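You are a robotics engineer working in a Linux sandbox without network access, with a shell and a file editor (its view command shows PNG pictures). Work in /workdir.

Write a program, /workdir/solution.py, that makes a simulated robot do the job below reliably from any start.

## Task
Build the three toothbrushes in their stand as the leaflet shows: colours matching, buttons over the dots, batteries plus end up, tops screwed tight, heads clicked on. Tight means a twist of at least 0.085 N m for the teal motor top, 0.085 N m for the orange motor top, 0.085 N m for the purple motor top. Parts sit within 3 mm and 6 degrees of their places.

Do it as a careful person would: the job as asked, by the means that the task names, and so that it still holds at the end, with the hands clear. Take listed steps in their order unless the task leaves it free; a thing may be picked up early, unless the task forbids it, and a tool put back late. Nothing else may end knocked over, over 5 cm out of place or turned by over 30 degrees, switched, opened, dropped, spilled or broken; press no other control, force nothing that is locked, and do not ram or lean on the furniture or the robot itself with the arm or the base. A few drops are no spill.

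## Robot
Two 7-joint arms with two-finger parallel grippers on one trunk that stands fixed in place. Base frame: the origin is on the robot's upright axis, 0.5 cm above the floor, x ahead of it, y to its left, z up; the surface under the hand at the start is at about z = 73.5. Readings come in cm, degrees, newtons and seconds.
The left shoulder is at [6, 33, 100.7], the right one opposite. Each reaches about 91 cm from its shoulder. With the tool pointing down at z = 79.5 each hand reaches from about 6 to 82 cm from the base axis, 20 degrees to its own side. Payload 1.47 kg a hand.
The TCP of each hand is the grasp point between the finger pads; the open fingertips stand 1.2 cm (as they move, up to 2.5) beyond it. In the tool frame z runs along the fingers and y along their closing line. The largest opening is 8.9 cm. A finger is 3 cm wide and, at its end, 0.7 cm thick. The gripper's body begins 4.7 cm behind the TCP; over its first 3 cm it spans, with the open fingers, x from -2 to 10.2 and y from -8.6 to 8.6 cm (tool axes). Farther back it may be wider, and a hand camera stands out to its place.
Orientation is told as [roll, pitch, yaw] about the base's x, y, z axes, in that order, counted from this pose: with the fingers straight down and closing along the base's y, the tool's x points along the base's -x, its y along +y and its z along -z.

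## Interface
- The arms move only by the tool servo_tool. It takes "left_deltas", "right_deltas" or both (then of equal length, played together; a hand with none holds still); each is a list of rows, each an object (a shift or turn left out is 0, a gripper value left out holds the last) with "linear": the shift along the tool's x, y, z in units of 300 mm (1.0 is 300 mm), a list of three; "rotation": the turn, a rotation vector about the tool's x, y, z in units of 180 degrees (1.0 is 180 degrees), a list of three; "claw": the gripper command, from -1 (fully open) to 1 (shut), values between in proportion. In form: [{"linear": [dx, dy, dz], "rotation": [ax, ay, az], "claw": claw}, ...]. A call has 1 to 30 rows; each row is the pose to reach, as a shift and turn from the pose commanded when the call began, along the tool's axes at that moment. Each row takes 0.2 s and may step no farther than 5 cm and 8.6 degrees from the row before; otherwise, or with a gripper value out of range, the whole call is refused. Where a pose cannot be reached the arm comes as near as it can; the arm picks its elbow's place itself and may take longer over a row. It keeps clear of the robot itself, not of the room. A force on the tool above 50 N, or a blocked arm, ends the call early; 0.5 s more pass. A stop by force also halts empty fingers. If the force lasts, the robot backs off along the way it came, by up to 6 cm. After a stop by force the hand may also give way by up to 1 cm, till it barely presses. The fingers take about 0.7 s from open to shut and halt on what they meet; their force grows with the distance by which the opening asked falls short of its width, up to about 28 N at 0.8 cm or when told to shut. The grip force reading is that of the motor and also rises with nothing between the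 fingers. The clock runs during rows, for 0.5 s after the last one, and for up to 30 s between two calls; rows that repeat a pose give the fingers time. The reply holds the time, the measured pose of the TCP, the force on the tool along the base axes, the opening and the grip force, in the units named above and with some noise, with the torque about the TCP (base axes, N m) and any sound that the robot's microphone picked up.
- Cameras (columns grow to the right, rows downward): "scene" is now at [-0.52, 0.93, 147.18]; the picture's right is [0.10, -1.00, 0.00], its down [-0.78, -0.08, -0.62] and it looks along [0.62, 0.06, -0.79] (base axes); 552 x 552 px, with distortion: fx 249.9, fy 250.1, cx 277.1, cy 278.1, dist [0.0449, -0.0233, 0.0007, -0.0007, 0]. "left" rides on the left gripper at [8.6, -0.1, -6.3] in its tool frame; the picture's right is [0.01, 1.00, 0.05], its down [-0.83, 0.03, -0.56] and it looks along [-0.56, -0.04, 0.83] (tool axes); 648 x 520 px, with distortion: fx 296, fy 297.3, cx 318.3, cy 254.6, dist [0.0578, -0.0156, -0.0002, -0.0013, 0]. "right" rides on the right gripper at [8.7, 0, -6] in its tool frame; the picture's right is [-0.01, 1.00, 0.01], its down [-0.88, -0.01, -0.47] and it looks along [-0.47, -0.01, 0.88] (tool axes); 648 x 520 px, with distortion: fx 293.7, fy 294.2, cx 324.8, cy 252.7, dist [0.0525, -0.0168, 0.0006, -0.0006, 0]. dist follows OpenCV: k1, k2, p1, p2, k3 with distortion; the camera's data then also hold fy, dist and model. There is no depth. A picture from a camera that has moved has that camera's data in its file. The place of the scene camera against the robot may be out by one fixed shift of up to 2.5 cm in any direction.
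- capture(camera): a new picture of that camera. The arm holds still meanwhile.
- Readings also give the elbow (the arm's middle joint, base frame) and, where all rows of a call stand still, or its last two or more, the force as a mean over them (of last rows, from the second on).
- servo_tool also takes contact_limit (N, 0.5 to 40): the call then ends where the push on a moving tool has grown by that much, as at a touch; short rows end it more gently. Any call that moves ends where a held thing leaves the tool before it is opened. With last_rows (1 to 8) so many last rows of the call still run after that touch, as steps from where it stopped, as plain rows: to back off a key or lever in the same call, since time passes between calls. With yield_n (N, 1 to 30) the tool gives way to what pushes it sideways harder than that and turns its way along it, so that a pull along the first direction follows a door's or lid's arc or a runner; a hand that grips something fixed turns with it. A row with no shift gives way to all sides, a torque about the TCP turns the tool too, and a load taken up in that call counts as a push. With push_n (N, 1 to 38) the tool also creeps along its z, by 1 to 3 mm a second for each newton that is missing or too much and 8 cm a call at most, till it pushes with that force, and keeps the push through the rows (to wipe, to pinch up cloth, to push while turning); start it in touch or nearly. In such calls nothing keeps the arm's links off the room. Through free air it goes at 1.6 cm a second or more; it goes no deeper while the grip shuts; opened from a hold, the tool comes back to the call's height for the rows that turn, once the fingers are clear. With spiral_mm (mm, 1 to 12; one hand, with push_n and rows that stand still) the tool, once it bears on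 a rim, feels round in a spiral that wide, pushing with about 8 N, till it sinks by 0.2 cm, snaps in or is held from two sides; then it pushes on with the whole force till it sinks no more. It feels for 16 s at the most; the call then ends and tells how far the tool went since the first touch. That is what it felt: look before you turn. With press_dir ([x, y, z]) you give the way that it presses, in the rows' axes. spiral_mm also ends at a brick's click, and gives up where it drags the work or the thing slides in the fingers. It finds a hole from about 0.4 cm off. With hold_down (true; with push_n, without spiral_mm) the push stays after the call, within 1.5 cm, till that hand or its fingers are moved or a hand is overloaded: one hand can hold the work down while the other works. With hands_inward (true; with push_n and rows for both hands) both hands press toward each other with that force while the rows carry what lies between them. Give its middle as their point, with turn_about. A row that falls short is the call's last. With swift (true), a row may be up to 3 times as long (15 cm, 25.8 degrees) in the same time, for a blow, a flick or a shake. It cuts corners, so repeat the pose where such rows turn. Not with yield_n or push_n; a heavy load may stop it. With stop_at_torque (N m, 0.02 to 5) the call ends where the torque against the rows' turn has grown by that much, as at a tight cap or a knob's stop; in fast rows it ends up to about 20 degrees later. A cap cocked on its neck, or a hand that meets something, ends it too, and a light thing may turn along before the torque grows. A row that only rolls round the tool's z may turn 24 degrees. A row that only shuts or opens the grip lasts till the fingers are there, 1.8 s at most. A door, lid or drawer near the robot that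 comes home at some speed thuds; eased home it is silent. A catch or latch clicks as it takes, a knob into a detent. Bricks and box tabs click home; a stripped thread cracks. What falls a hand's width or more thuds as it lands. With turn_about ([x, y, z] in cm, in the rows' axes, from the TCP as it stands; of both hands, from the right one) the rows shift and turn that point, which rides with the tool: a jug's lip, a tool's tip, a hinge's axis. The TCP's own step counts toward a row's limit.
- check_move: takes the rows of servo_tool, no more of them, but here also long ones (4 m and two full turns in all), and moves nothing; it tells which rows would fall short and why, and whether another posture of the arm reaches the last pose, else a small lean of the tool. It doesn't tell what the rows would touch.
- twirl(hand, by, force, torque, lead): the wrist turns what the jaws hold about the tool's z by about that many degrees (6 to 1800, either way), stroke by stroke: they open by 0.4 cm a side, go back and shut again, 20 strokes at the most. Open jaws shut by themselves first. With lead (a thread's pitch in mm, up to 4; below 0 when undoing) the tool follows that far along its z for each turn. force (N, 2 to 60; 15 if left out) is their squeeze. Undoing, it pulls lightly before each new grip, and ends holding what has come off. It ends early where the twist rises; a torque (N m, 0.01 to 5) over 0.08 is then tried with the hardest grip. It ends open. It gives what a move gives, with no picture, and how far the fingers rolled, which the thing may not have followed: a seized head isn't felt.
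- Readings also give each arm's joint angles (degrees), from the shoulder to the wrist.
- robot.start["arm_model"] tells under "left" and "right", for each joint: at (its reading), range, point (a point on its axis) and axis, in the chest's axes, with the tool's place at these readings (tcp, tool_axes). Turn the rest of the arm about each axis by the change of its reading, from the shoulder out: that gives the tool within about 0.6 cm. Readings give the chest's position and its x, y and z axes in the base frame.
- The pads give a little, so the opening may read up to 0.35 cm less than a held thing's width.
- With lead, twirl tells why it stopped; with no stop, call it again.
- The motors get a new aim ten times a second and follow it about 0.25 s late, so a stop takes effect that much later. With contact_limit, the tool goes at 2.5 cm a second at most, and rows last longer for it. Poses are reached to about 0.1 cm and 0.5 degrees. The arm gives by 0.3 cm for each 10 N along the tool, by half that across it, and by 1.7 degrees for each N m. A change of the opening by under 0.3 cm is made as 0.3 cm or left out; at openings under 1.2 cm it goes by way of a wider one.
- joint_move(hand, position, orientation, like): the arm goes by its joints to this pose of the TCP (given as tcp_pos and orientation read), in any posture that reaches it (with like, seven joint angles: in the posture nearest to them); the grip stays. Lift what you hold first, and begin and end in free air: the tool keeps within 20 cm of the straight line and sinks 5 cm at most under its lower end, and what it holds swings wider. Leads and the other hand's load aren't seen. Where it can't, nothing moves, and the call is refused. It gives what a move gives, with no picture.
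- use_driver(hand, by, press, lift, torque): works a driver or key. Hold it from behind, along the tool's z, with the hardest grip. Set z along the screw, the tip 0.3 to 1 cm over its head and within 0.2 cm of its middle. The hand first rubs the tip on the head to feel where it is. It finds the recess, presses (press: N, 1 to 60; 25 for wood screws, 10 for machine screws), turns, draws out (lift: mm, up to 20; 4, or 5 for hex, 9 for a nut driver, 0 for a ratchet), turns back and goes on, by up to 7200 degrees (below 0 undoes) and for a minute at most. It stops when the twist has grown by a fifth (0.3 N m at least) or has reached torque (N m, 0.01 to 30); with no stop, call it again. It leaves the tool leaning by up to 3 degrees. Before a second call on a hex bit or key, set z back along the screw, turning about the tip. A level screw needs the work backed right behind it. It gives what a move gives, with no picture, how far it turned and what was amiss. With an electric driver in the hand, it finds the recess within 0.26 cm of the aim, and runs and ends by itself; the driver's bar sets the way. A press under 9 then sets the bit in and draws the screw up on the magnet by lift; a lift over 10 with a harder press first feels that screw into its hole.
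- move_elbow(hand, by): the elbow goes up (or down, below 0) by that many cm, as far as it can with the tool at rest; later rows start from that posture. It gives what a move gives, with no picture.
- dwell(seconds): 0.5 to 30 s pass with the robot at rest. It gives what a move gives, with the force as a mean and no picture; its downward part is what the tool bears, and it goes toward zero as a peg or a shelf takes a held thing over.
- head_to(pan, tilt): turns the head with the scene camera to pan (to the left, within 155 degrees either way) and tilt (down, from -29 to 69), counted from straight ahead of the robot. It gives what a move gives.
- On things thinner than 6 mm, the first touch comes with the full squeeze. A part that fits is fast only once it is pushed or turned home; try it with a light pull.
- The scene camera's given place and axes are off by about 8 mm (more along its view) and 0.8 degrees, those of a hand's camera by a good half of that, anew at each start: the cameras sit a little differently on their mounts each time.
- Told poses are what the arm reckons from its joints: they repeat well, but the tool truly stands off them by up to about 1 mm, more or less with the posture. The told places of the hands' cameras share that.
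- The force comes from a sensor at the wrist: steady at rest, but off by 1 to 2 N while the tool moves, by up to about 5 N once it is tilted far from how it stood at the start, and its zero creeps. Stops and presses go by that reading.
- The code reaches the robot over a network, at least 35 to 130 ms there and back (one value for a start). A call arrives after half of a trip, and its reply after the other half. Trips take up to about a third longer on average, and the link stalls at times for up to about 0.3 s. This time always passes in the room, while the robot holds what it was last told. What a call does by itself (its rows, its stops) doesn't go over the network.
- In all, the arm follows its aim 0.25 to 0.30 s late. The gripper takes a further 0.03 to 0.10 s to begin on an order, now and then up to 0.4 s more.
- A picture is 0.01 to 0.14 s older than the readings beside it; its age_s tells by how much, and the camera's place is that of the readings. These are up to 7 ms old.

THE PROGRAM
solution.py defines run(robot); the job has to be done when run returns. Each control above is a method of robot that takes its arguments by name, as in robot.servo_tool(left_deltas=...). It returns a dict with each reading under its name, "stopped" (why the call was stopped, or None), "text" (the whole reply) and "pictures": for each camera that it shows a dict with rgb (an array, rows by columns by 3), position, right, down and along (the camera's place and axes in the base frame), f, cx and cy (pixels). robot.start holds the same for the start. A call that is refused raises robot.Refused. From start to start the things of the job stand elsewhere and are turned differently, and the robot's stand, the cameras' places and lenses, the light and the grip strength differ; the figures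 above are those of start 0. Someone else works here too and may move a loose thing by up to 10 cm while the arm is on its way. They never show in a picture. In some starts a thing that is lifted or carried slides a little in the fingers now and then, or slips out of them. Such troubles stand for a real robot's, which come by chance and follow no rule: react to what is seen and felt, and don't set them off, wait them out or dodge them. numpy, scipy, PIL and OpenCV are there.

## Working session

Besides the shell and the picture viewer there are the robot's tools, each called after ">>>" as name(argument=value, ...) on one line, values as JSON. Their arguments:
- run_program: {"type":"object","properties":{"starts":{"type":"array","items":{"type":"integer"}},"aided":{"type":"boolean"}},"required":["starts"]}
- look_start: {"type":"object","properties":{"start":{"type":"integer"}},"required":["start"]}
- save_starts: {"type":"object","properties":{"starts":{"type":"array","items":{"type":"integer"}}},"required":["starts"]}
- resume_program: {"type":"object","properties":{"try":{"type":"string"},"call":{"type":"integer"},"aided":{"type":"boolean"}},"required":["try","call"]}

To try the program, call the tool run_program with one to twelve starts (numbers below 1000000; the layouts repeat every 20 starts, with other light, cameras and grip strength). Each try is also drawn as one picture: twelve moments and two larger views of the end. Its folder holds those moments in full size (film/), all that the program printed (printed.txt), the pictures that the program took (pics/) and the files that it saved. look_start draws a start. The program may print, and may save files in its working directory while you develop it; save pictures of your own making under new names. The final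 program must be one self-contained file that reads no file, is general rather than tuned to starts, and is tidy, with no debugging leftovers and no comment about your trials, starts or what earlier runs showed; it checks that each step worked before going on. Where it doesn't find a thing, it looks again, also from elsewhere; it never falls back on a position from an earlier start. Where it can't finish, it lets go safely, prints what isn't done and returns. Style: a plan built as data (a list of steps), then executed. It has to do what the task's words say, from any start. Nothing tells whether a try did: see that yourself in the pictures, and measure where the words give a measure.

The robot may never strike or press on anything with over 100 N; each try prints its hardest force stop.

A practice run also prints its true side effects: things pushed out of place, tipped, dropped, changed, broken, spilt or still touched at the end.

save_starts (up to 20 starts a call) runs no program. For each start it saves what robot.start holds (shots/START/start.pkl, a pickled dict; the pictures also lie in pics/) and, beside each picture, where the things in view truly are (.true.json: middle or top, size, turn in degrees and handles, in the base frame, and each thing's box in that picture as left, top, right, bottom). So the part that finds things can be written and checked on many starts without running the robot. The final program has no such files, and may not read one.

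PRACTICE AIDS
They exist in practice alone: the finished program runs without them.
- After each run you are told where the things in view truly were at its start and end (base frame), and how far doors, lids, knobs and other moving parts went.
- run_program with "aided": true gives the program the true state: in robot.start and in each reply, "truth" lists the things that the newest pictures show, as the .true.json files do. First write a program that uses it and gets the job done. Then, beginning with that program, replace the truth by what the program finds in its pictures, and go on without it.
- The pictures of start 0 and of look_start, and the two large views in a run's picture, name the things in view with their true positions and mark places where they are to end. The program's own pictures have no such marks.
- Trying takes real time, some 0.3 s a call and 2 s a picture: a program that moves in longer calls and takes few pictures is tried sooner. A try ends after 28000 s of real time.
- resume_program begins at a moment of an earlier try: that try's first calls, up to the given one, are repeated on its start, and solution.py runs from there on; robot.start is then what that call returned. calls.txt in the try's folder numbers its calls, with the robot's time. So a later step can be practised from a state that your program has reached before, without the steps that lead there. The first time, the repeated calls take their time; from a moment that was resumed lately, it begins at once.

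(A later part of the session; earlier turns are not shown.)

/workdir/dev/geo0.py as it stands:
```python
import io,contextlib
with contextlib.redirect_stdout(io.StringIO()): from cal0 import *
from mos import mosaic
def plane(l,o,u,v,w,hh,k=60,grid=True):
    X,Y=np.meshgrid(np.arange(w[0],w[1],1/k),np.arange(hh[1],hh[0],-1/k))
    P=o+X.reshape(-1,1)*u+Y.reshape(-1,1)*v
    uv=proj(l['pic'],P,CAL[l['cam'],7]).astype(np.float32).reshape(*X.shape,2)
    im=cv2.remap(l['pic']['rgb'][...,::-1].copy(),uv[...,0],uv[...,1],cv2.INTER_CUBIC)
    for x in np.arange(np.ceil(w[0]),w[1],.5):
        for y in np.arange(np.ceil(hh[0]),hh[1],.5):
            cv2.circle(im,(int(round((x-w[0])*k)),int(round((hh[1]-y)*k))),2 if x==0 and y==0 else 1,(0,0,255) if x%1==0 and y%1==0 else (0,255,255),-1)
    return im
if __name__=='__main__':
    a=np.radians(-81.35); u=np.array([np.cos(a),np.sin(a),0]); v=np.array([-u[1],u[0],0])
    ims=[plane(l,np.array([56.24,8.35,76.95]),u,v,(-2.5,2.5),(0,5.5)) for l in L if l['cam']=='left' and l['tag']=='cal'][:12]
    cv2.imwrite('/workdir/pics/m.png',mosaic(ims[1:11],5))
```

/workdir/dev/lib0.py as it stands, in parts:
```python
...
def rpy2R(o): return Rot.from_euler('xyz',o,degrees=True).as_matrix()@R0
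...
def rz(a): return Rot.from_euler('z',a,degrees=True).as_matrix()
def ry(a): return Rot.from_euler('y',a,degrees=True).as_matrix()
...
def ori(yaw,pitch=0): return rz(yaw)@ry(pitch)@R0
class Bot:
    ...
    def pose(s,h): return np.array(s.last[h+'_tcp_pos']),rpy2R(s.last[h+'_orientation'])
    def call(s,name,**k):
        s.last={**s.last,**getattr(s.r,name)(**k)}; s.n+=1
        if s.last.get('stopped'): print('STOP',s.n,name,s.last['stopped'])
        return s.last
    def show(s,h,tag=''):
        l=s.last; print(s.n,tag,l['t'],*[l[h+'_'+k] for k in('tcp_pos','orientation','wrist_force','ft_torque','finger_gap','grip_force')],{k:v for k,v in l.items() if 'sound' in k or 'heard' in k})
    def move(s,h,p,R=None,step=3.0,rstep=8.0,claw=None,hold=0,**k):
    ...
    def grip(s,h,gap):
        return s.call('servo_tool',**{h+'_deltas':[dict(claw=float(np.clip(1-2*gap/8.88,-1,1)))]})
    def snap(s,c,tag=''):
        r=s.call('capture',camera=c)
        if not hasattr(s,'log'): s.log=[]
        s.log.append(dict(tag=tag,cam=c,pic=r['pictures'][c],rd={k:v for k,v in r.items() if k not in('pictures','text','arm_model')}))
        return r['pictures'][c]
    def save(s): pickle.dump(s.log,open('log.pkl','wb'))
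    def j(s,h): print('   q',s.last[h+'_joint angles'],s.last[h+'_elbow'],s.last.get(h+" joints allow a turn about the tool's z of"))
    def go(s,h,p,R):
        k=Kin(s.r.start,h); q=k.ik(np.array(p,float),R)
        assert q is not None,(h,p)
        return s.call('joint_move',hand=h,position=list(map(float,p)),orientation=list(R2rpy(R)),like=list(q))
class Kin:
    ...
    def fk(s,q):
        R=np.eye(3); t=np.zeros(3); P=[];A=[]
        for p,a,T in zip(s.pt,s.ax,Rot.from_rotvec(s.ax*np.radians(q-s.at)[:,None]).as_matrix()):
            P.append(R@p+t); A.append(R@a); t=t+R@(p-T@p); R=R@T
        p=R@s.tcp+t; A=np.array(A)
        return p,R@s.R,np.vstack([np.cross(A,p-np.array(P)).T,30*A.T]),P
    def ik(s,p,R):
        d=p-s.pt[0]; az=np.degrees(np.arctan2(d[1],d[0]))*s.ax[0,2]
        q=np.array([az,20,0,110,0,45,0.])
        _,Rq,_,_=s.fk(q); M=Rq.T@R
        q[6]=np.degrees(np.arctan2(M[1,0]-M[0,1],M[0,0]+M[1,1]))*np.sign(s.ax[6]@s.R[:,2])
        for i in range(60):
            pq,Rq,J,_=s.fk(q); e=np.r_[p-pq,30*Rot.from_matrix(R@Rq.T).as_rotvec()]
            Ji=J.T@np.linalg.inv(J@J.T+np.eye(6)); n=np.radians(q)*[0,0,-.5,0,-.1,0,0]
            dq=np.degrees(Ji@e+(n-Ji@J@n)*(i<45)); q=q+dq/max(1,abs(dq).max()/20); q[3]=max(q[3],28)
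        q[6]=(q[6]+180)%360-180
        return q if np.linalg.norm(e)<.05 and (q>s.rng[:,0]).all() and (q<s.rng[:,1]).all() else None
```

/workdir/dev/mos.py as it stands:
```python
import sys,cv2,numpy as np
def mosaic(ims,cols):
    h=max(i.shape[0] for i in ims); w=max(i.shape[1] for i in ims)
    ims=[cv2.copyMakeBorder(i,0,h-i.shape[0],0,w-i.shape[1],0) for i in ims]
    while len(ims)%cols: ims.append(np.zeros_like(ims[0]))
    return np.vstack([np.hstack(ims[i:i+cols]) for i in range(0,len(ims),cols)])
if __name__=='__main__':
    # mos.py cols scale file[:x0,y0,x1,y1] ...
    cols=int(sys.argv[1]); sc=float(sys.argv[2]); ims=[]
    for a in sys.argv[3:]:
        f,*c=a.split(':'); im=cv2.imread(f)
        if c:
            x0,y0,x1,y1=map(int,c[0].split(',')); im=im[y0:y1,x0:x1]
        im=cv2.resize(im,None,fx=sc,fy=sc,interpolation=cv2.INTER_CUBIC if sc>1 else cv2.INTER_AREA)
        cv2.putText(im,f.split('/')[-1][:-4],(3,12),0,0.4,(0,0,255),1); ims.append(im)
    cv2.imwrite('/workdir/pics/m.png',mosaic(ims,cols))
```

View /workdir/pics/m1.png

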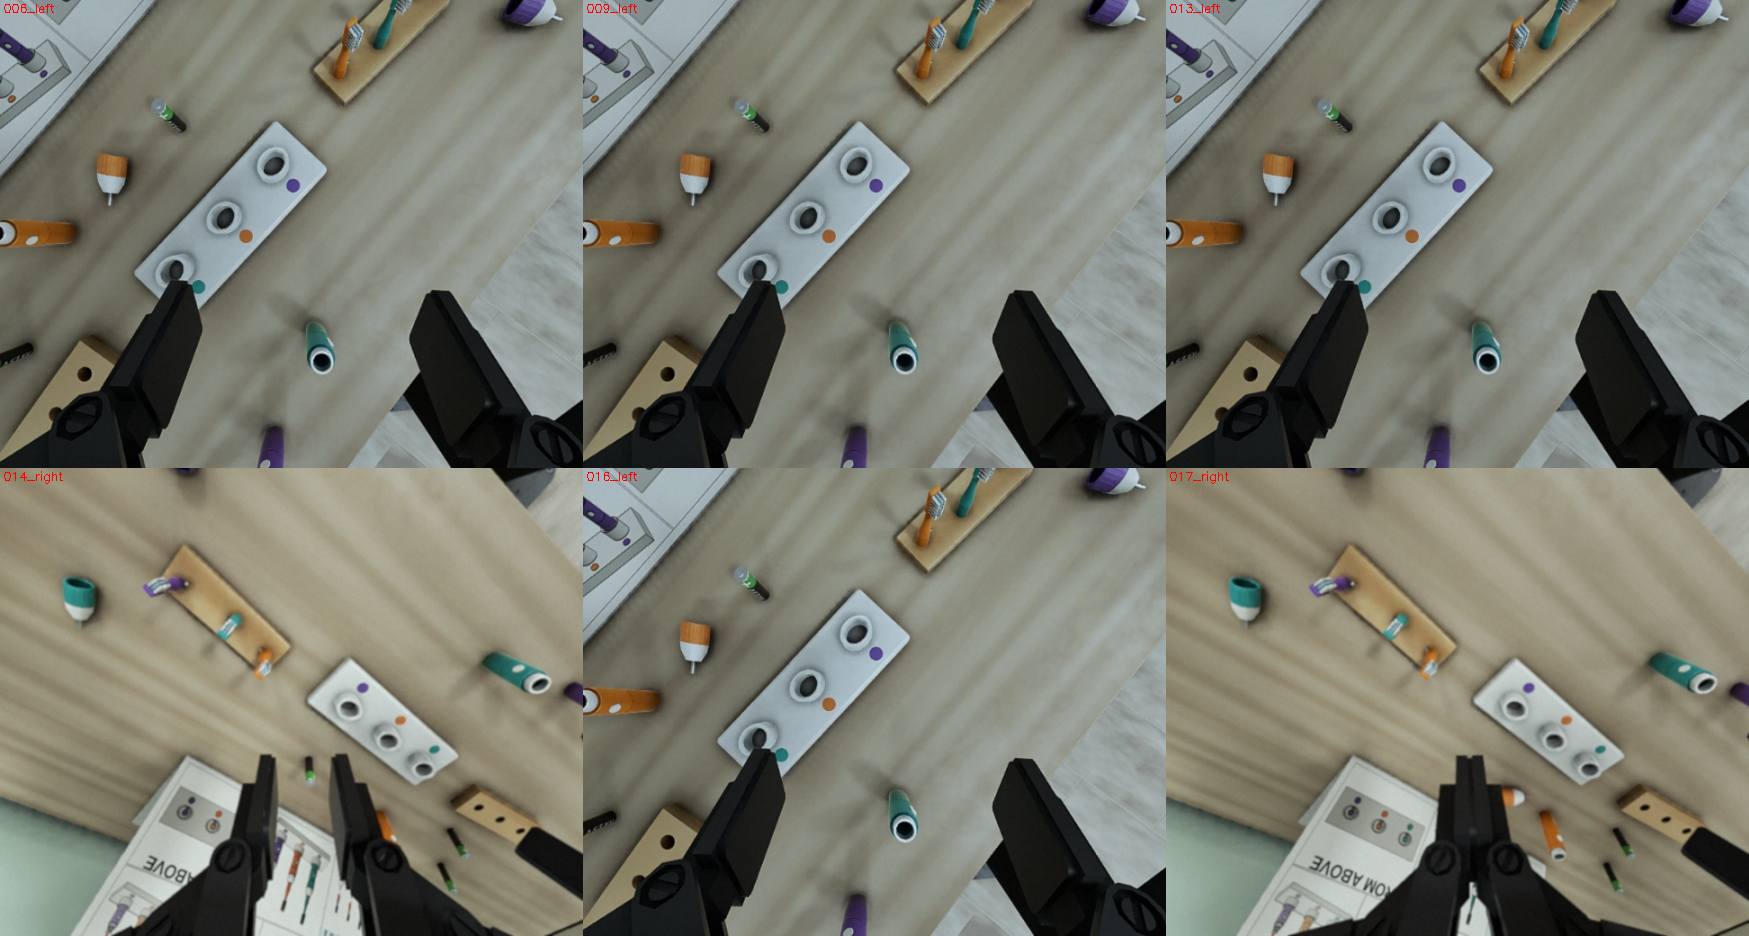

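View /workdir/pics/m.png

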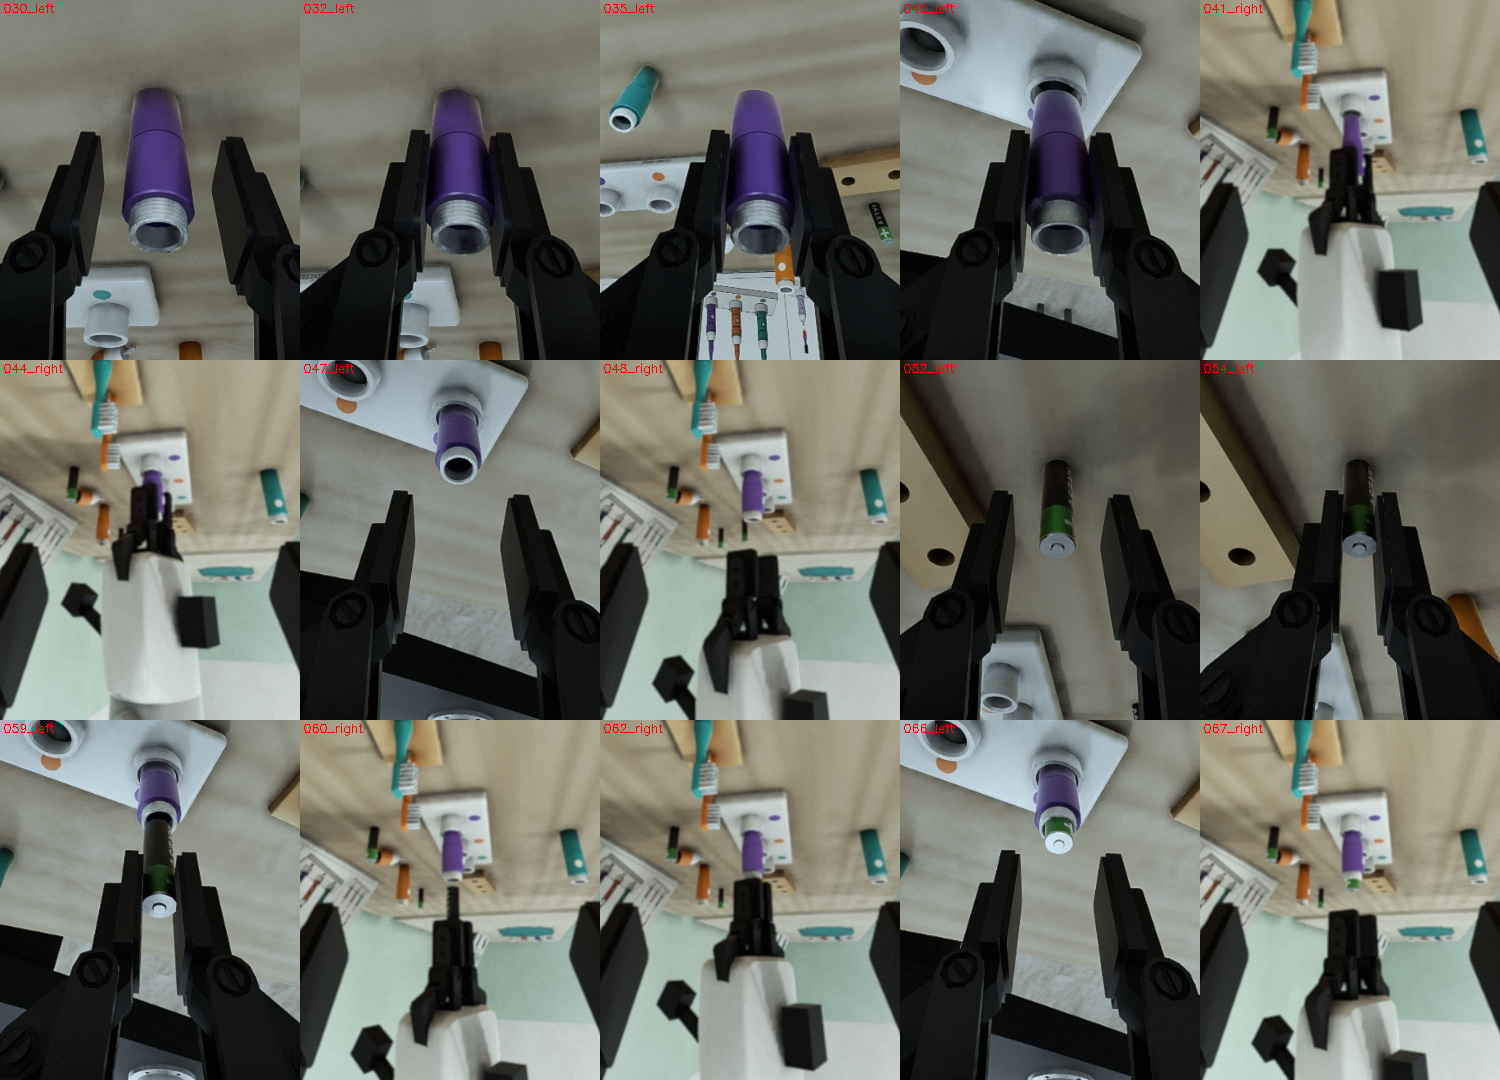

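```bash
cd /workdir; cat dev/lib0.py > solution.py; cat >> solution.py <<'E'
def run(robot):
    b=Bot(robot); L,R='left','right'
    print('arm_model' in robot.start, list(robot.start['pictures']))
    b.go(R,[45,-12,82],ori(-70)); b.grip(R,2.5); b.grip(L,8.88)
    b.go(L,[41,-1,89],ori(-70,-40)); b.j(L); b.call('dwell',seconds=.5); b.snap(L,'g')
    b.move(R,[45,-12,82],ori(-160),hold=2); b.snap(L,'g'); b.show(R)
    b.go(L,[35,45,100],ori(-120))
    for d in(0.2,0.02,0.002):
        P=[]
        for i in range(10):
            b.call('servo_tool',right_deltas=[dict(linear=[0,0,d/30*(-1)**i])]); P.append(b.last['right_tcp_pos']+b.last['right_orientation'])
        print(d); print((np.array(P)-[45,-12,82,0,0,-160]).T.round(2))
    b.save()
E
```

```text
(no output)
```

>>> resume_program(try="008_start0", call=58, aided=true)

```text
start 0: the program ran to its end; ended at 105 s after 39 calls; force stops 0; side effects: none; picture: runs/009_start0/film.png
truly, at the start (base frame, cm): toothbrush stand middle [58.6, 8.7, 75.3], turned -81.0 degrees; teal toothbrush handle middle [43.6, 8.9, 77.1], turned 4.0 degrees; toothbrush battery middle [61.6, 34.9, 76.0], turned -151.0 degrees; orange toothbrush handle middle [68.9, 23.9, 77.1], turned -70.0 degrees; toothbrush battery middle [67.5, 42.7, 76.0], turned 0.0 degrees; purple toothbrush handle middle [37.8, 19.2, 77.1], turned 69.0 degrees; toothbrush battery middle [70.6, 6.8, 76.0], turned -31.0 degrees; teal motor top middle [75.4, -26.8, 74.6], turned 76.0 degrees; teal brush head middle [63.1, -15.0, 78.0], turned -80.0 degrees; orange motor top middle [70.0, 16.1, 74.7], turned 131.0 degrees; orange brush head middle [63.4, -10.0, 78.0], turned -90.0 degrees; purple motor top middle [55.6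, -28.7, 74.7], turned -143.0 degrees; purple brush head middle [65.0, -21.3, 78.0], turned -99.0 degrees; battery block middle [54.0, 34.7, 74.4], turned -73.0 degrees; peg block middle [63.9, -15.7, 74.7], turned -85.0 degrees
truly, at the end (base frame, cm): toothbrush stand middle [58.6, 8.7, 75.3], turned -81.0 degrees; teal toothbrush handle middle [43.6, 8.9, 77.1], turned 4.0 degrees; orange toothbrush handle middle [68.9, 23.9, 77.1], turned -70.0 degrees; toothbrush battery middle [67.5, 42.7, 76.0], turned 0.0 degrees; purple toothbrush handle middle [60.0, 1.5, 78.7], turned -81.0 degrees; toothbrush battery middle [70.6, 6.8, 76.0], turned -31.0 degrees; teal motor top middle [75.4, -26.8, 74.6], turned 76.0 degrees; teal brush head middle [63.1, -15.0, 78.0], turned -80.0 degrees; orange motor top middle [70.0, 16.1, 74.7], turned 131.0 degrees; orange brush head middle [63.4, -10.0, 78.0], turned -90.0 degrees; purple motor top middle [55.6, -28.7, 74.7], turned -143.0 degrees; purple brush head middle [65.0, -21.3, 78.0], turned -99.0 degrees; peg block middle [63.9, -15.7, 74.7], turned -85.0 degrees; battery block middle [54.0, 34.7, 74.4], turned -73.0 degrees
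True []
   q [41.5, -1.6, 3.2, 141.9, 80.7, 16.3, 79.8] [9.1, 29.91, 130.1] [290.0, -220.0]
8  78.7 [45.01, -12.01, 82.0] [0.1, 0.0, -160.2] [0.1, 0.0, -0.1] [0.01, 0.02, 0.0] 2.48 0.0 {}
0.2
[[ 0.    0.01  0.01 -0.02  0.   -0.04  0.01  0.    0.01  0.  ]
 [ 0.01  0.02  0.   -0.01  0.02  0.   -0.03 -0.03 -0.01  0.  ]
 [-0.2   0.01 -0.22  0.   -0.2   0.01 -0.19  0.02 -0.2   0.04]
 [ 0.1   0.1   0.1   0.1   0.1   0.1   0.1   0.1   0.1   0.1 ]
 [ 0.    0.    0.    0.    0.    0.    0.    0.    0.    0.  ]
 [-0.2  -0.2  -0.2  -0.2  -0.2  -0.2  -0.2  -0.2  -0.2  -0.2 ]]
0.02
[[ 0.    0.    0.    0.    0.    0.    0.    0.    0.    0.  ]
 [ 0.    0.    0.    0.    0.    0.    0.    0.    0.    0.  ]
 [ 0.02  0.02  0.02  0.02  0.02  0.02  0.02  0.02  0.02  0.02]
 [ 0.1   0.1   0.1   0.1   0.1   0.1   0.1   0.1   0.1   0.1 ]
 [ 0.    0.    0.    0.    0.    0.    0.    0.    0.    0.  ]
 [-0.2  -0.2  -0.2  -0.2  -0.2  -0.2  -0.2  -0.2  -0.2  -0.2 ]]
0.002
[[ 0.    0.    0.    0.    0.    0.    0.    0.    0.    0.  ]
 [ 0.    0.    0.    0.    0.    0.    0.    0.    0.    0.  ]
 [ 0.02  0.02  0.02  0.02  0.02  0.02  0.02  0.02  0.02  0.02]
 [ 0.1   0.1   0.1   0.1   0.1   0.1   0.1   0.1   0.1   0.1 ]
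 [ 0.    0.    0.    0.    0.    0.    0.    0.    0.    0.  ]
 [-0.2  -0.2  -0.2  -0.2  -0.2  -0.2  -0.2  -0.2  -0.2  -0.2 ]]
```

```bash
cd /workdir/dev; python3 - <<'E'
from geo0 import *
G=pickle.load(open('/workdir/runs/009_start0/log.pkl','rb'))
ims=[]
for l,ax in zip(G,(1,0)):
    p=np.array(l['rd']['right_tcp_pos']); R=rpy2R(l['rd']['right_orientation'])
    l['pic']['rgb']=(255*(l['pic']['rgb']/255)**.55).astype(np.uint8)
    c=R.T@(l['pic']['position']-p); print(c)
    o=p+(R[:,0]*1.2 if ax==1 else R[:,1]*1.7*np.sign(c[1]))
    ims.append(plane(l,o,R[:,ax],-R[:,2],(-7,7),(-4,7),k=55))
cv2.imwrite('/workdir/pics/m.png',mosaic(ims,2))
E
```

```text
[22.238 -0.122 -6.298]
[ -0.203 -22.275  -6.279]
```

View /workdir/pics/m.png

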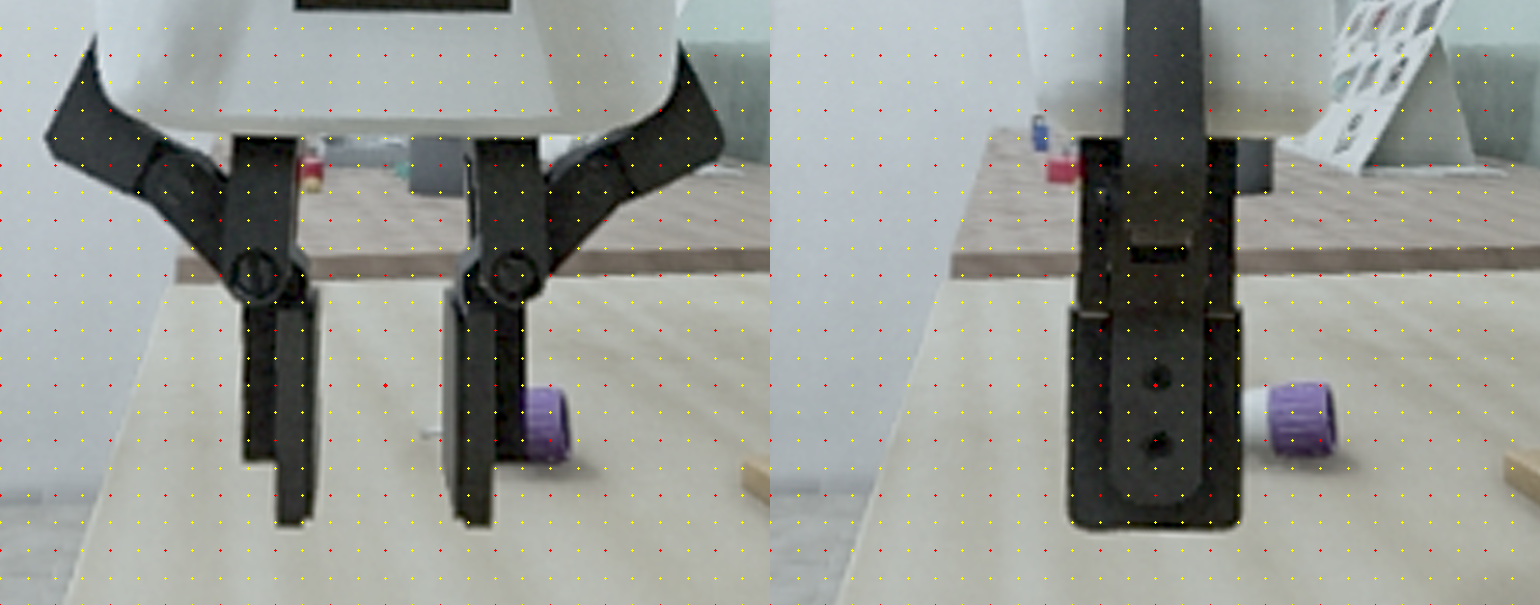

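```bash
cd /workdir; python3 - <<'E'
s=open('dev/lib0.py').read()
s=s.replace("    def ik(s,p,R):\n","""    def ik(s,p,R):
        Q=[s.ik1(p,R,a,e) for a,e in((0,0),(70,20),(-70,-20),(70,-20),(-70,20),(140,0),(-140,0))]
        Q=[q for q in Q if q is not None]
        return min(Q,key=lambda q:abs(q[2])+.2*abs(q[4])+3*max(0,abs(q[6])-160)+10*max(0,86-s.fk(q)[3][4][2])) if Q else None
    def ik1(s,p,R,a5,a3):
""").replace("[az,20,0,110,0,45,0.]","[az,20,a3,110,a5,45,0.]")
s=s.replace("    def save(s)","""    def tr(s,*names):
        print('  truth',[(t['name'],t['centre'],t['yaw'],t['tilt']) for t in s.last['truth'] if any(n in t['name'] for n in names)])
    def extra(s): print('  text',[l for l in s.last['text'].split('\\n') if not l.startswith(('left_','right_','chest','head','t:'))])
    def save(s)""")
open('dev/lib0.py','w').write(s)
E
cat dev/lib0.py > solution.py; cat >> solution.py <<'E'
def run(robot):
    b=Bot(robot); L,R='left','right'
    S=np.array([60.05,1.5,0])
    b.grip(L,8.88); b.go(L,[57,22,92],ori(-75,-30)); b.j(L)
    a=rz(-143)@ry(9)@[1,0,0]; base=np.array([55.6,-28.7,74.68])-2.7*a
    Rp=ori(37,25); corner=base+a*3.1; corner[2]=73.75
    P=corner-Rp@[1.5,0,2.5]
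    b.go(R,P+[0,0,14],Rp); b.j(R); b.grip(R,4.2); b.move(R,P+[0,0,1],Rp,step=2); b.move(R,P,Rp,step=.3,contact_limit=4); b.show(R); b.snap(R)
    b.grip(R,0); b.show(R); b.snap(R)
    p,Rm=b.pose(R); bt=Rm.T@(base-p); bt[1]=0; print(bt,Rm.T@a)
    b.move(R,P+[0,0,16],Rp)
    Rq=ori(5,-74)
    b.go(R,S+[0,0,90]-Rq@bt,Rq); b.j(R); b.snap(R)
    b.move(R,S+[0,0,84]-Rq@bt,Rq,step=2,hold=1); b.show(R); b.snap(R); b.snap(L); b.tr('purple m','purple t','stand')
    b.move(R,S+[0,0,81]-Rq@bt,Rq,step=.15,contact_limit=4); b.show(R); p,Rm=b.pose(R); print(p+Rm@bt); b.snap(L); b.tr('purple m','purple t','stand')
    b.grip(R,4); b.snap(R); b.snap(L); b.tr('purple m','purple t','stand')
    b.move(R,p+[0,0,10],Rq)
    b.go(R,S+[0,0,92],ori(-150)); b.snap(R)
    b.move(R,S+[0,0,84.9],ori(-150),step=1.5); b.snap(R); b.snap(L)
    b.call('twirl',hand=R,by=720,torque=0.11,lead=2); b.show(R); b.extra(); b.snap(R); b.snap(L); b.tr('purple m','purple t','stand')
    b.save()
E
```

```text
(no output)
```

>>> resume_program(try="008_start0", call=58, aided=true)

```text
start 0: the program crashed; ended at 78 s after 11 calls; force stops 0; side effects: tb top purple is still touched; picture: runs/010_start0/film.png
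truly, at the start (base frame, cm): toothbrush stand middle [58.6, 8.7, 75.3], turned -81.0 degrees; teal toothbrush handle middle [43.6, 8.9, 77.1], turned 4.0 degrees; toothbrush battery middle [61.6, 34.9, 76.0], turned -151.0 degrees; orange toothbrush handle middle [68.9, 23.9, 77.1], turned -70.0 degrees; toothbrush battery middle [67.5, 42.7, 76.0], turned 0.0 degrees; purple toothbrush handle middle [37.8, 19.2, 77.1], turned 69.0 degrees; toothbrush battery middle [70.6, 6.8, 76.0], turned -31.0 degrees; teal motor top middle [75.4, -26.8, 74.6], turned 76.0 degrees; teal brush head middle [63.1, -15.0, 78.0], turned -80.0 degrees; orange motor top middle [70.0, 16.1, 74.7], turned 131.0 degrees; orange brush head middle [63.4, -10.0, 78.0], turned -90.0 degrees; purple motor top middle [55.6, -28.7, 74.7], turned -143.0 degrees; purple brush head middle [65.0, -21.3, 78.0], turned -99.0 degrees; battery block middle [54.0, 34.7, 74.4], turned -73.0 degrees; peg block middle [63.9, -15.7, 74.7], turned -85.0 degrees
truly, at the end (base frame, cm): toothbrush stand middle [58.6, 8.7, 75.3], turned -81.0 degrees; teal toothbrush handle middle [43.6, 8.9, 77.1], turned 4.0 degrees; toothbrush battery middle [60.1, 1.5, 81.0], turned 152.0 degrees; orange toothbrush handle middle [68.9, 23.9, 77.1], turned -70.0 degrees; toothbrush battery middle [67.5, 42.7, 76.0], turned 0.0 degrees; purple toothbrush handle middle [60.0, 1.5, 78.7], turned -81.0 degrees; toothbrush battery middle [70.6, 6.8, 76.0], turned -31.0 degrees; teal motor top middle [75.4, -26.8, 74.6], turned 76.0 degrees; teal brush head middle [63.1, -15.0, 78.0], turned -80.0 degrees; orange motor top middle [70.0, 16.1, 74.7], turned 131.0 degrees; orange brush head middle [63.4, -10.0, 78.0],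 turned -90.0 degrees; purple motor top middle [55.5, -28.8, 89.5], turned -140.0 degrees; purple brush head middle [65.0, -21.3, 78.0], turned -99.0 degrees; battery block middle [54.0, 34.7, 74.4], turned -73.0 degrees; peg block middle [63.9, -15.7, 74.7], turned -85.0 degrees; leaflet middle [89.5, 16.5, 86.8], turned -80.0 degrees
   q [-2.4, 7.6, 5.2, 120.8, 38.4, 48.6, 82.4] [15.1, 32.9, 128.98] [290.0, -220.0]
   q [12.9, 31.1, -2.4, 85.4, -9.5, 86.2, 156.3] [25.21, -28.8, 123.08] None
STOP 6 servo_tool stopped in row 3 (right hand): the force on the tool changed by as much as was asked; the commanded pose now lies on the row's line, as far along as the tool got
6  75.6 [57.18, -27.46, 76.31] [-0.1, 24.8, 37.2] [-0.1, -0.2, 0.6] [0.0, 0.01, -0.01] 4.24 0.4 {}
8  76.6 [57.23, -27.42, 76.43] [0.1, 25.2, 37.1] [-0.7, -0.1, 3.1] [0.02, -0.02, -0.06] 2.48 28.1 {}
[-1.10327395  0.          0.94803486] [8.27079213e-01 7.42818906e-04 5.62084890e-01]
Traceback (most recent call last):
  File "solution.py", line 84, in run
    b.go(R,S+[0,0,90]-Rq@bt,Rq); b.j(R); b.snap(R)
    ~~~~^^^^^^^^^^^^^^^^^^^^^^^
  File "solution.py", line 46, in go
    return s.call('joint_move',hand=h,position=list(map(float,p)),orientation=list(R2rpy(R)),like=list(q))
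           ~~~~~~^^^^^^^^^^^^^^^^^^^^^^^^^^^^^^^^^^^^^^^^^^^^^^^^^^^^^^^^^^^^^^^^^^^^^^^^^^^^^^^^^^^^^^^^^
  File "solution.py", line 15, in call
    s.last={**s.last,**getattr(s.r,name)(**k)}; s.n+=1
                       ~~~~~~~~~~~~~~~~~^^^^^
Refused: it found no way there; nothing moved
```

```bash
cd /workdir; sed -i 's/ori(37,25)/ori(37,-25)/; s/ori(5,-74)/ori(185,74)/' solution.py
```

```text
(no output)
```

>>> resume_program(try="008_start0", call=58, aided=true)

```text
start 0: the program ran to its end; ended at 133 s after 29 calls; force stops 0; side effects: none; picture: runs/011_start0/film.png
truly, at the start (base frame, cm): toothbrush stand middle [58.6, 8.7, 75.3], turned -81.0 degrees; teal toothbrush handle middle [43.6, 8.9, 77.1], turned 4.0 degrees; toothbrush battery middle [61.6, 34.9, 76.0], turned -151.0 degrees; orange toothbrush handle middle [68.9, 23.9, 77.1], turned -70.0 degrees; toothbrush battery middle [67.5, 42.7, 76.0], turned 0.0 degrees; purple toothbrush handle middle [37.8, 19.2, 77.1], turned 69.0 degrees; toothbrush battery middle [70.6, 6.8, 76.0], turned -31.0 degrees; teal motor top middle [75.4, -26.8, 74.6], turned 76.0 degrees; teal brush head middle [63.1, -15.0, 78.0], turned -80.0 degrees; orange motor top middle [70.0, 16.1, 74.7], turned 131.0 degrees; orange brush head middle [63.4, -10.0, 78.0], turned -90.0 degrees; purple motor top middle [55.6, -28.7, 74.7], turned -143.0 degrees; purple brush head middle [65.0, -21.3, 78.0], turned -99.0 degrees; battery block middle [54.0, 34.7, 74.4], turned -73.0 degrees; peg block middle [63.9, -15.7, 74.7], turned -85.0 degrees
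truly, at the end (base frame, cm): toothbrush stand middle [58.6, 8.7, 75.3], turned -81.0 degrees; teal toothbrush handle middle [43.6, 8.9, 77.1], turned 4.0 degrees; orange toothbrush handle middle [68.9, 23.9, 77.1], turned -70.0 degrees; toothbrush battery middle [67.5, 42.7, 76.0], turned 0.0 degrees; purple toothbrush handle middle [60.1, 1.5, 78.7], turned -97.0 degrees; toothbrush battery middle [70.6, 6.8, 76.0], turned -31.0 degrees; teal motor top middle [75.4, -26.8, 74.6], turned 76.0 degrees; teal brush head middle [63.1, -15.0, 78.0], turned -80.0 degrees; orange motor top middle [70.0, 16.1, 74.7], turned 131.0 degrees; orange brush head middle [63.4, -10.0, 78.0], turned -90.0 degrees; purple motor top middle [60.1, 1.5, 84.2], turned 75.0 degrees; purple brush head middle [65.0, -21.3, 78.0], turned -99.0 degrees; peg block middle [63.9, -15.7, 74.7], turned -85.0 degrees; battery block middle [54.0, 34.7, 74.4], turned -73.0 degrees; leaflet middle [89.5, 16.5, 86.8], turned -80.0 degrees
   q [-3.6, 7.6, 6.5, 120.9, 38.4, 48.5, 82.6] [15.1, 33.0, 129.08] [290.0, -220.0]
   q [4.8, -1.1, -2.8, 136.0, 31.0, 27.5, 119.7] [10.71, -32.89, 130.09] None
6  75.2 [55.57, -28.77, 76.65] [0.0, -24.9, 37.1] [0.0, -0.2, -0.1] [0.05, 0.02, 0.02] 4.24 0.0 {}
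8  76.2 [55.48, -28.76, 76.63] [0.0, -24.9, 37.1] [0.3, 0.0, 0.1] [0.03, 0.03, 0.01] 2.48 27.6 {}
[-1.89531943  0.          2.56395971] [ 0.96173995  0.00172384 -0.27395859]
   q [40.7, 17.8, 2.2, 122.7, -124.7, 46.2, 146.5] [16.37, -23.7, 126.99] [50.0, -290.0]
13  83.4 [58.1, 1.33, 86.56] [0.0, 74.3, -175.1] [0.5, -0.3, -0.2] [0.08, 0.06, 0.08] 2.48 27.3 {}
  truth [('toothbrush stand', [58.6, 8.7, 75.3], -81.0, 0), ('purple toothbrush handle', [60.0, 1.5, 78.7], -81.0, 0), ('purple motor top', [60.1, 1.4, 86.7], -175.0, 1)]
STOP 16 servo_tool stopped in row 19 (right hand): the force on the tool changed by as much as was asked; the commanded pose now lies on the row's line, as far along as the tool got
16  87.8 [58.11, 1.37, 84.32] [0.0, 74.3, -174.6] [0.5, -0.3, 0.4] [0.09, 0.0, 0.11] 2.48 28.3 {}
[60.0567503   1.55402208 81.80158298]
  truth [('toothbrush stand', [58.6, 8.7, 75.3], -81.0, 0), ('purple toothbrush handle', [60.1, 1.5, 78.7], -81.0, 1), ('purple motor top', [60.2, 1.5, 84.4], -175.0, 1)]
  truth [('toothbrush stand', [58.6, 8.7, 75.3], -81.0, 0), ('purple toothbrush handle', [60.1, 1.5, 78.7], -81.0, 0), ('purple motor top', [60.1, 1.5, 84.4], -175.0, 0)]
STOP 27 twirl the twist at the wrist rose to the torque asked for
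27  132.8 [60.0, 1.6, 84.74] [0.0, 0.3, 153.2] [-0.2, -0.3, -0.1] [0.05, -0.03, 0.01] 3.76 0.1 {}
  text ['fingers rolled: 460.0', 'strokes: 5', 'stopped: the twist at the wrist rose to the torque asked for']
  truth [('toothbrush stand', [58.6, 8.7, 75.3], -81.0, 0), ('purple toothbrush handle', [60.1, 1.5, 78.7], -97.0, 0), ('purple motor top', [60.1, 1.5, 84.2], 75.0, 0)]
```

```bash
cd /workdir; python3 dev/mos.py 6 1.1 $(ls runs/011_start0/pics/*.png | grep -v 000_ | sed 's/$/:190,170,450,480/')
```

```text
(no output)
```

View /workdir/pics/m.png

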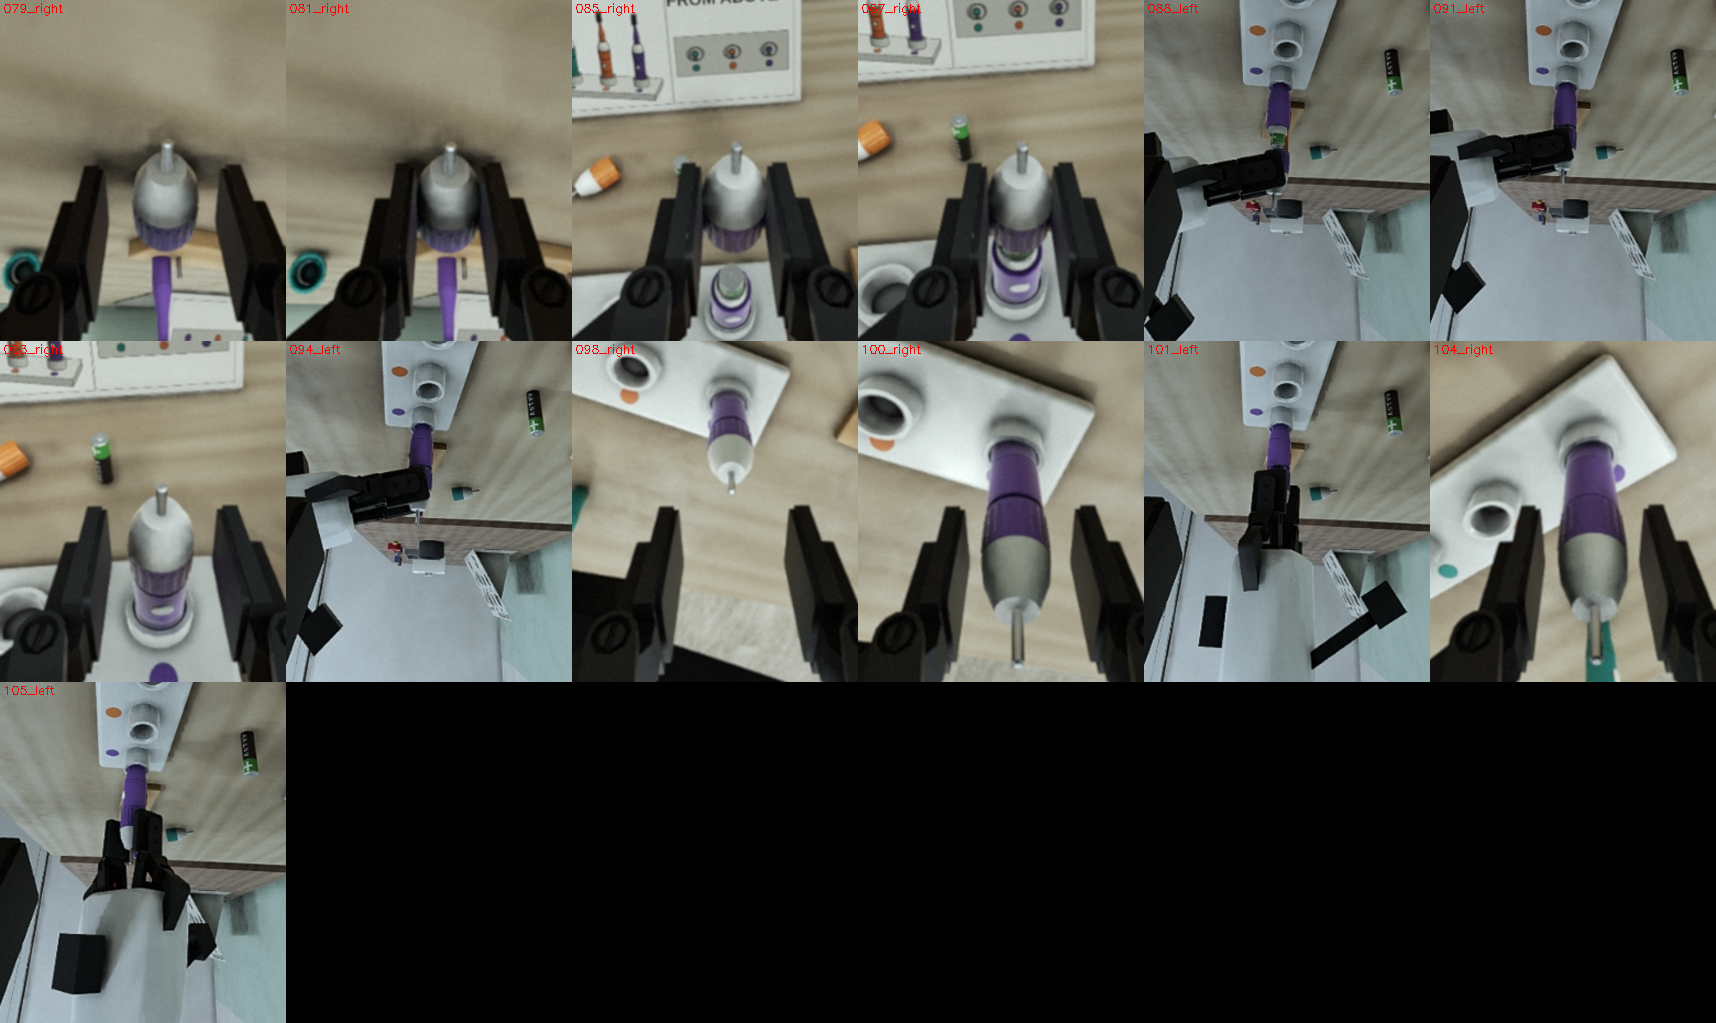

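```bash
cd /workdir; tail -8 runs/011_start0/calls.txt; cat dev/lib0.py > solution.py; cat >> solution.py <<'E'
def run(robot):
    b=Bot(robot); L,R='left','right'
    S=np.array([60.07,1.5,0]); N=('purple','stand')
    p,Rm=b.pose(R)
    b.grip(R,0); b.show(R); b.move(R,p,rz(16)@Rm,rstep=4); b.show(R); b.grip(R,4); b.move(R,p+[0,0,9]); b.snap(R); b.tr(*N)
    H=np.array([65.0,-21.3,0])
    b.go(R,H+[0,0,90],ori(171)); b.grip(R,2.4); b.snap(R); b.move(R,H+[0,0,85],ori(171),hold=1); b.snap(R); b.move(R,H+[0,0,81.7],ori(171),step=1); b.snap(R)
    b.grip(R,0); b.show(R); b.snap(R); b.tr('purple b')
    b.move(R,H+[0,0,97]); Rq=ori(171+17.65)
    b.go(R,S+[0,0,97],Rq); b.snap(R); b.move(R,S+[0,0,94.3],Rq,step=1,hold=1); b.show(R); b.snap(R); b.snap(L); b.tr(*N)
    b.move(R,S+[0,0,92],Rq,step=.1,contact_limit=3); b.show(R); b.extra(); b.snap(L); b.tr(*N)
    for f in(5,10,15,20,25,30,36):
        b.call('servo_tool',right_deltas=[{}]*5,push_n=f); b.show(R,f); b.extra()
    b.snap(L); b.tr(*N)
    b.grip(R,3); b.show(R); b.move(R,S+[0,0,98]); b.snap(R); b.snap(L); b.tr(*N)
    b.save()
E
```

```text
80 94.0 s joint_move
81 94.0 s capture
82 95.6 s servo_tool
83 95.7 s capture
84 95.7 s capture
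85 132.8 s twirl
86 132.9 s capture
87 132.9 s capture
```

>>> resume_program(try="011_start0", call=87, aided=true)

```text
start 0: the program ran to its end; ended at 166 s after 34 calls; force stops 0; side effects: none; picture: runs/012_start0/film.png
truly, at the start (base frame, cm): toothbrush stand middle [58.6, 8.7, 75.3], turned -81.0 degrees; teal toothbrush handle middle [43.6, 8.9, 77.1], turned 4.0 degrees; toothbrush battery middle [61.6, 34.9, 76.0], turned -151.0 degrees; orange toothbrush handle middle [68.9, 23.9, 77.1], turned -70.0 degrees; toothbrush battery middle [67.5, 42.7, 76.0], turned 0.0 degrees; purple toothbrush handle middle [37.8, 19.2, 77.1], turned 69.0 degrees; toothbrush battery middle [70.6, 6.8, 76.0], turned -31.0 degrees; teal motor top middle [75.4, -26.8, 74.6], turned 76.0 degrees; teal brush head middle [63.1, -15.0, 78.0], turned -80.0 degrees; orange motor top middle [70.0, 16.1, 74.7], turned 131.0 degrees; orange brush head middle [63.4, -10.0, 78.0], turned -90.0 degrees; purple motor top middle [55.6, -28.7, 74.7], turned -143.0 degrees; purple brush head middle [65.0, -21.3, 78.0], turned -99.0 degrees; battery block middle [54.0, 34.7, 74.4], turned -73.0 degrees; peg block middle [63.9, -15.7, 74.7], turned -85.0 degrees
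truly, at the end (base frame, cm): toothbrush stand middle [58.6, 8.7, 75.3], turned -81.0 degrees; teal toothbrush handle middle [43.6, 8.9, 77.1], turned 4.0 degrees; orange toothbrush handle middle [68.9, 23.9, 77.1], turned -70.0 degrees; toothbrush battery middle [67.5, 42.7, 76.0], turned 0.0 degrees; purple toothbrush handle middle [60.1, 1.5, 78.7], turned -84.0 degrees; toothbrush battery middle [70.6, 6.8, 76.0], turned -31.0 degrees; teal motor top middle [75.4, -26.8, 74.6], turned 76.0 degrees; teal brush head middle [63.1, -15.0, 78.0], turned -80.0 degrees; orange motor top middle [70.0, 16.1, 74.7], turned 131.0 degrees; orange brush head middle [63.4, -10.0, 78.0], turned -90.0 degrees; purple motor top middle [60.1, 1.5, 84.2], turned 89.0 degrees; purple brush head middle [60.0, 1.5, 89.0], turned -81.0 degrees; battery block middle [54.0, 34.7, 74.4], turned -73.0 degrees; peg block middle [63.9, -15.7, 74.7], turned -85.0 degrees; leaflet middle [89.5, 16.5, 86.8], turned -80.0 degrees
ight hand): the force on the tool changed by as much as was asked; the commanded pose now lies on the row's line, as far along as the tool got
21  152.2 [60.02, 1.69, 93.96] [0.0, 0.1, -171.3] [-0.2, -0.2, 0.5] [0.03, -0.04, 0.0] 1.07 28.3 {}
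  text ["right joints allow a turn about the tool's z of: [160.0, -210.0]", "stopped in row 8 (right hand): the force on the tool changed by as much as was asked; the commanded pose now lies on the row's line, as far along as the tool got"]
  truth [('toothbrush stand', [58.6, 8.7, 75.3], -81.0, 0), ('purple toothbrush handle', [60.1, 1.5, 78.7], -81.0, 0), ('purple motor top', [60.1, 1.6, 84.2], 92.0, 0), ('purple brush head', [60.2, 1.6, 90.2], -82.0, 0)]
23 5 153.8 [60.06, 1.67, 93.95] [-0.2, 0.0, -171.4] [0.0, -0.6, 4.9] [0.06, 0.02, 0.0] 1.07 28.1 {}
  text ["right joints allow a turn about the tool's z of: [160.0, -210.0]"]
24 10 155.4 [60.15, 1.72, 93.93] [-0.3, 0.3, -171.4] [-0.3, -0.5, 9.4] [0.03, 0.03, 0.0] 1.07 27.9 {}
  text ["right joints allow a turn about the tool's z of: [160.0, -210.0]"]
25 15 156.9 [60.24, 1.77, 93.92] [-0.4, 0.6, -171.4] [-0.7, -1.1, 15.0] [0.05, 0.03, 0.01] 1.07 28.2 {}
  text ["right joints allow a turn about the tool's z of: [160.0, -220.0]"]
26 20 158.5 [60.32, 1.77, 93.92] [-0.5, 0.9, -171.4] [-0.7, -1.1, 19.4] [0.01, 0.05, 0.0] 1.07 27.6 {}
  text ["right joints allow a turn about the tool's z of: [160.0, -220.0]"]
27 25 160.1 [60.38, 1.87, 93.93] [-0.7, 1.3, -171.4] [-0.4, -1.5, 24.9] [0.07, 0.07, 0.01] 1.07 27.9 {}
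  text ["right joints allow a turn about the tool's z of: [160.0, -220.0]"]
28 30 161.7 [60.46, 1.93, 93.9] [-0.7, 1.6, -171.4] [-0.4, -1.2, 29.1] [-0.02, 0.05, 0.01] 1.07 28.1 {}
  text ["right joints allow a turn about the tool's z of: [160.0, -220.0]"]
29 36 163.3 [60.36, 1.78, 91.56] [-0.4, 0.7, -171.4] [0.4, -0.6, 14.3] [-0.03, 0.02, 0.01] 1.05 27.8 {}
  text ["right joints allow a turn about the tool's z of: [160.0, -220.0]"]
  truth [('toothbrush stand', [58.6, 8.7, 75.3], -81.0, 0), ('purple toothbrush handle', [60.1, 1.6, 78.6], -84.0, 1), ('purple motor top', [60.0, 1.6, 84.2], 89.0, 1), ('purple brush head', [59.8, 1.6, 89.0], -81.0, 1)]
31  164.7 [60.34, 1.76, 91.53] [-0.3, 0.6, -171.4] [-0.2, -0.2, -0.2] [0.03, -0.02, 0.0] 3.0 0.0 {}
  truth [('toothbrush stand', [58.6, 8.7, 75.3], -81.0, 0), ('purple toothbrush handle', [60.1, 1.5, 78.7], -84.0, 0), ('purple motor top', [60.1, 1.5, 84.2], 89.0, 0), ('purple brush head', [60.0, 1.5, 89.0], -81.0, 2)]
```

```bash
cd /workdir; head -8 runs/012_start0/printed.txt | cut -c1-420; python3 dev/mos.py 6 1.3 $(ls runs/012_start0/pics/*.png | grep -v 000_ | tail -12| sed 's/$/:210,200,430,450/')
```

```text
1  133.9 [59.99, 1.62, 84.75] [0.0, 0.3, 153.2] [-0.2, -0.7, 0.2] [0.11, -0.02, 0.03] 2.44 27.7 {}
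2  135.4 [59.98, 1.63, 84.75] [0.0, 0.3, 169.4] [-0.1, -0.2, 0.0] [0.06, 0.05, 0.01] 2.44 28.5 {}
  truth [('toothbrush stand', [58.6, 8.7, 75.3], -81.0, 0), ('purple toothbrush handle', [60.1, 1.5, 78.7], -81.0, 0), ('purple motor top', [60.1, 1.5, 84.2], 92.0, 0), ('purple brush head', [65.0, -21.3, 78.0], -99.0, 0)]
13  143.8 [64.96, -21.2, 81.8] [-0.2, 0.2, 171.4] [0.0, -0.3, -0.1] [0.04, 0.0, 0.0] 1.07 28.1 {}
  truth [('purple brush head', [65.1, -21.3, 78.1], -99.0, 0)]
18  149.9 [60.01, 1.69, 94.31] [0.0, 0.1, -171.3] [-0.2, -0.2, 0.1] [0.02, -0.04, 0.01] 1.07 28.0 {}
  truth [('toothbrush stand', [58.6, 8.7, 75.3], -81.0, 0), ('purple toothbrush handle', [60.1, 1.5, 78.7], -81.0, 0), ('purple motor top', [60.1, 1.5, 84.2], 92.0, 0), ('purple brush head', [60.2, 1.6, 90.6], -82.0, 0)]
STOP 21 servo_tool stopped in row 8 (right hand): the force on the tool changed by as much as was asked; the commanded pose now lies on the row's line, as far along as the tool got
```

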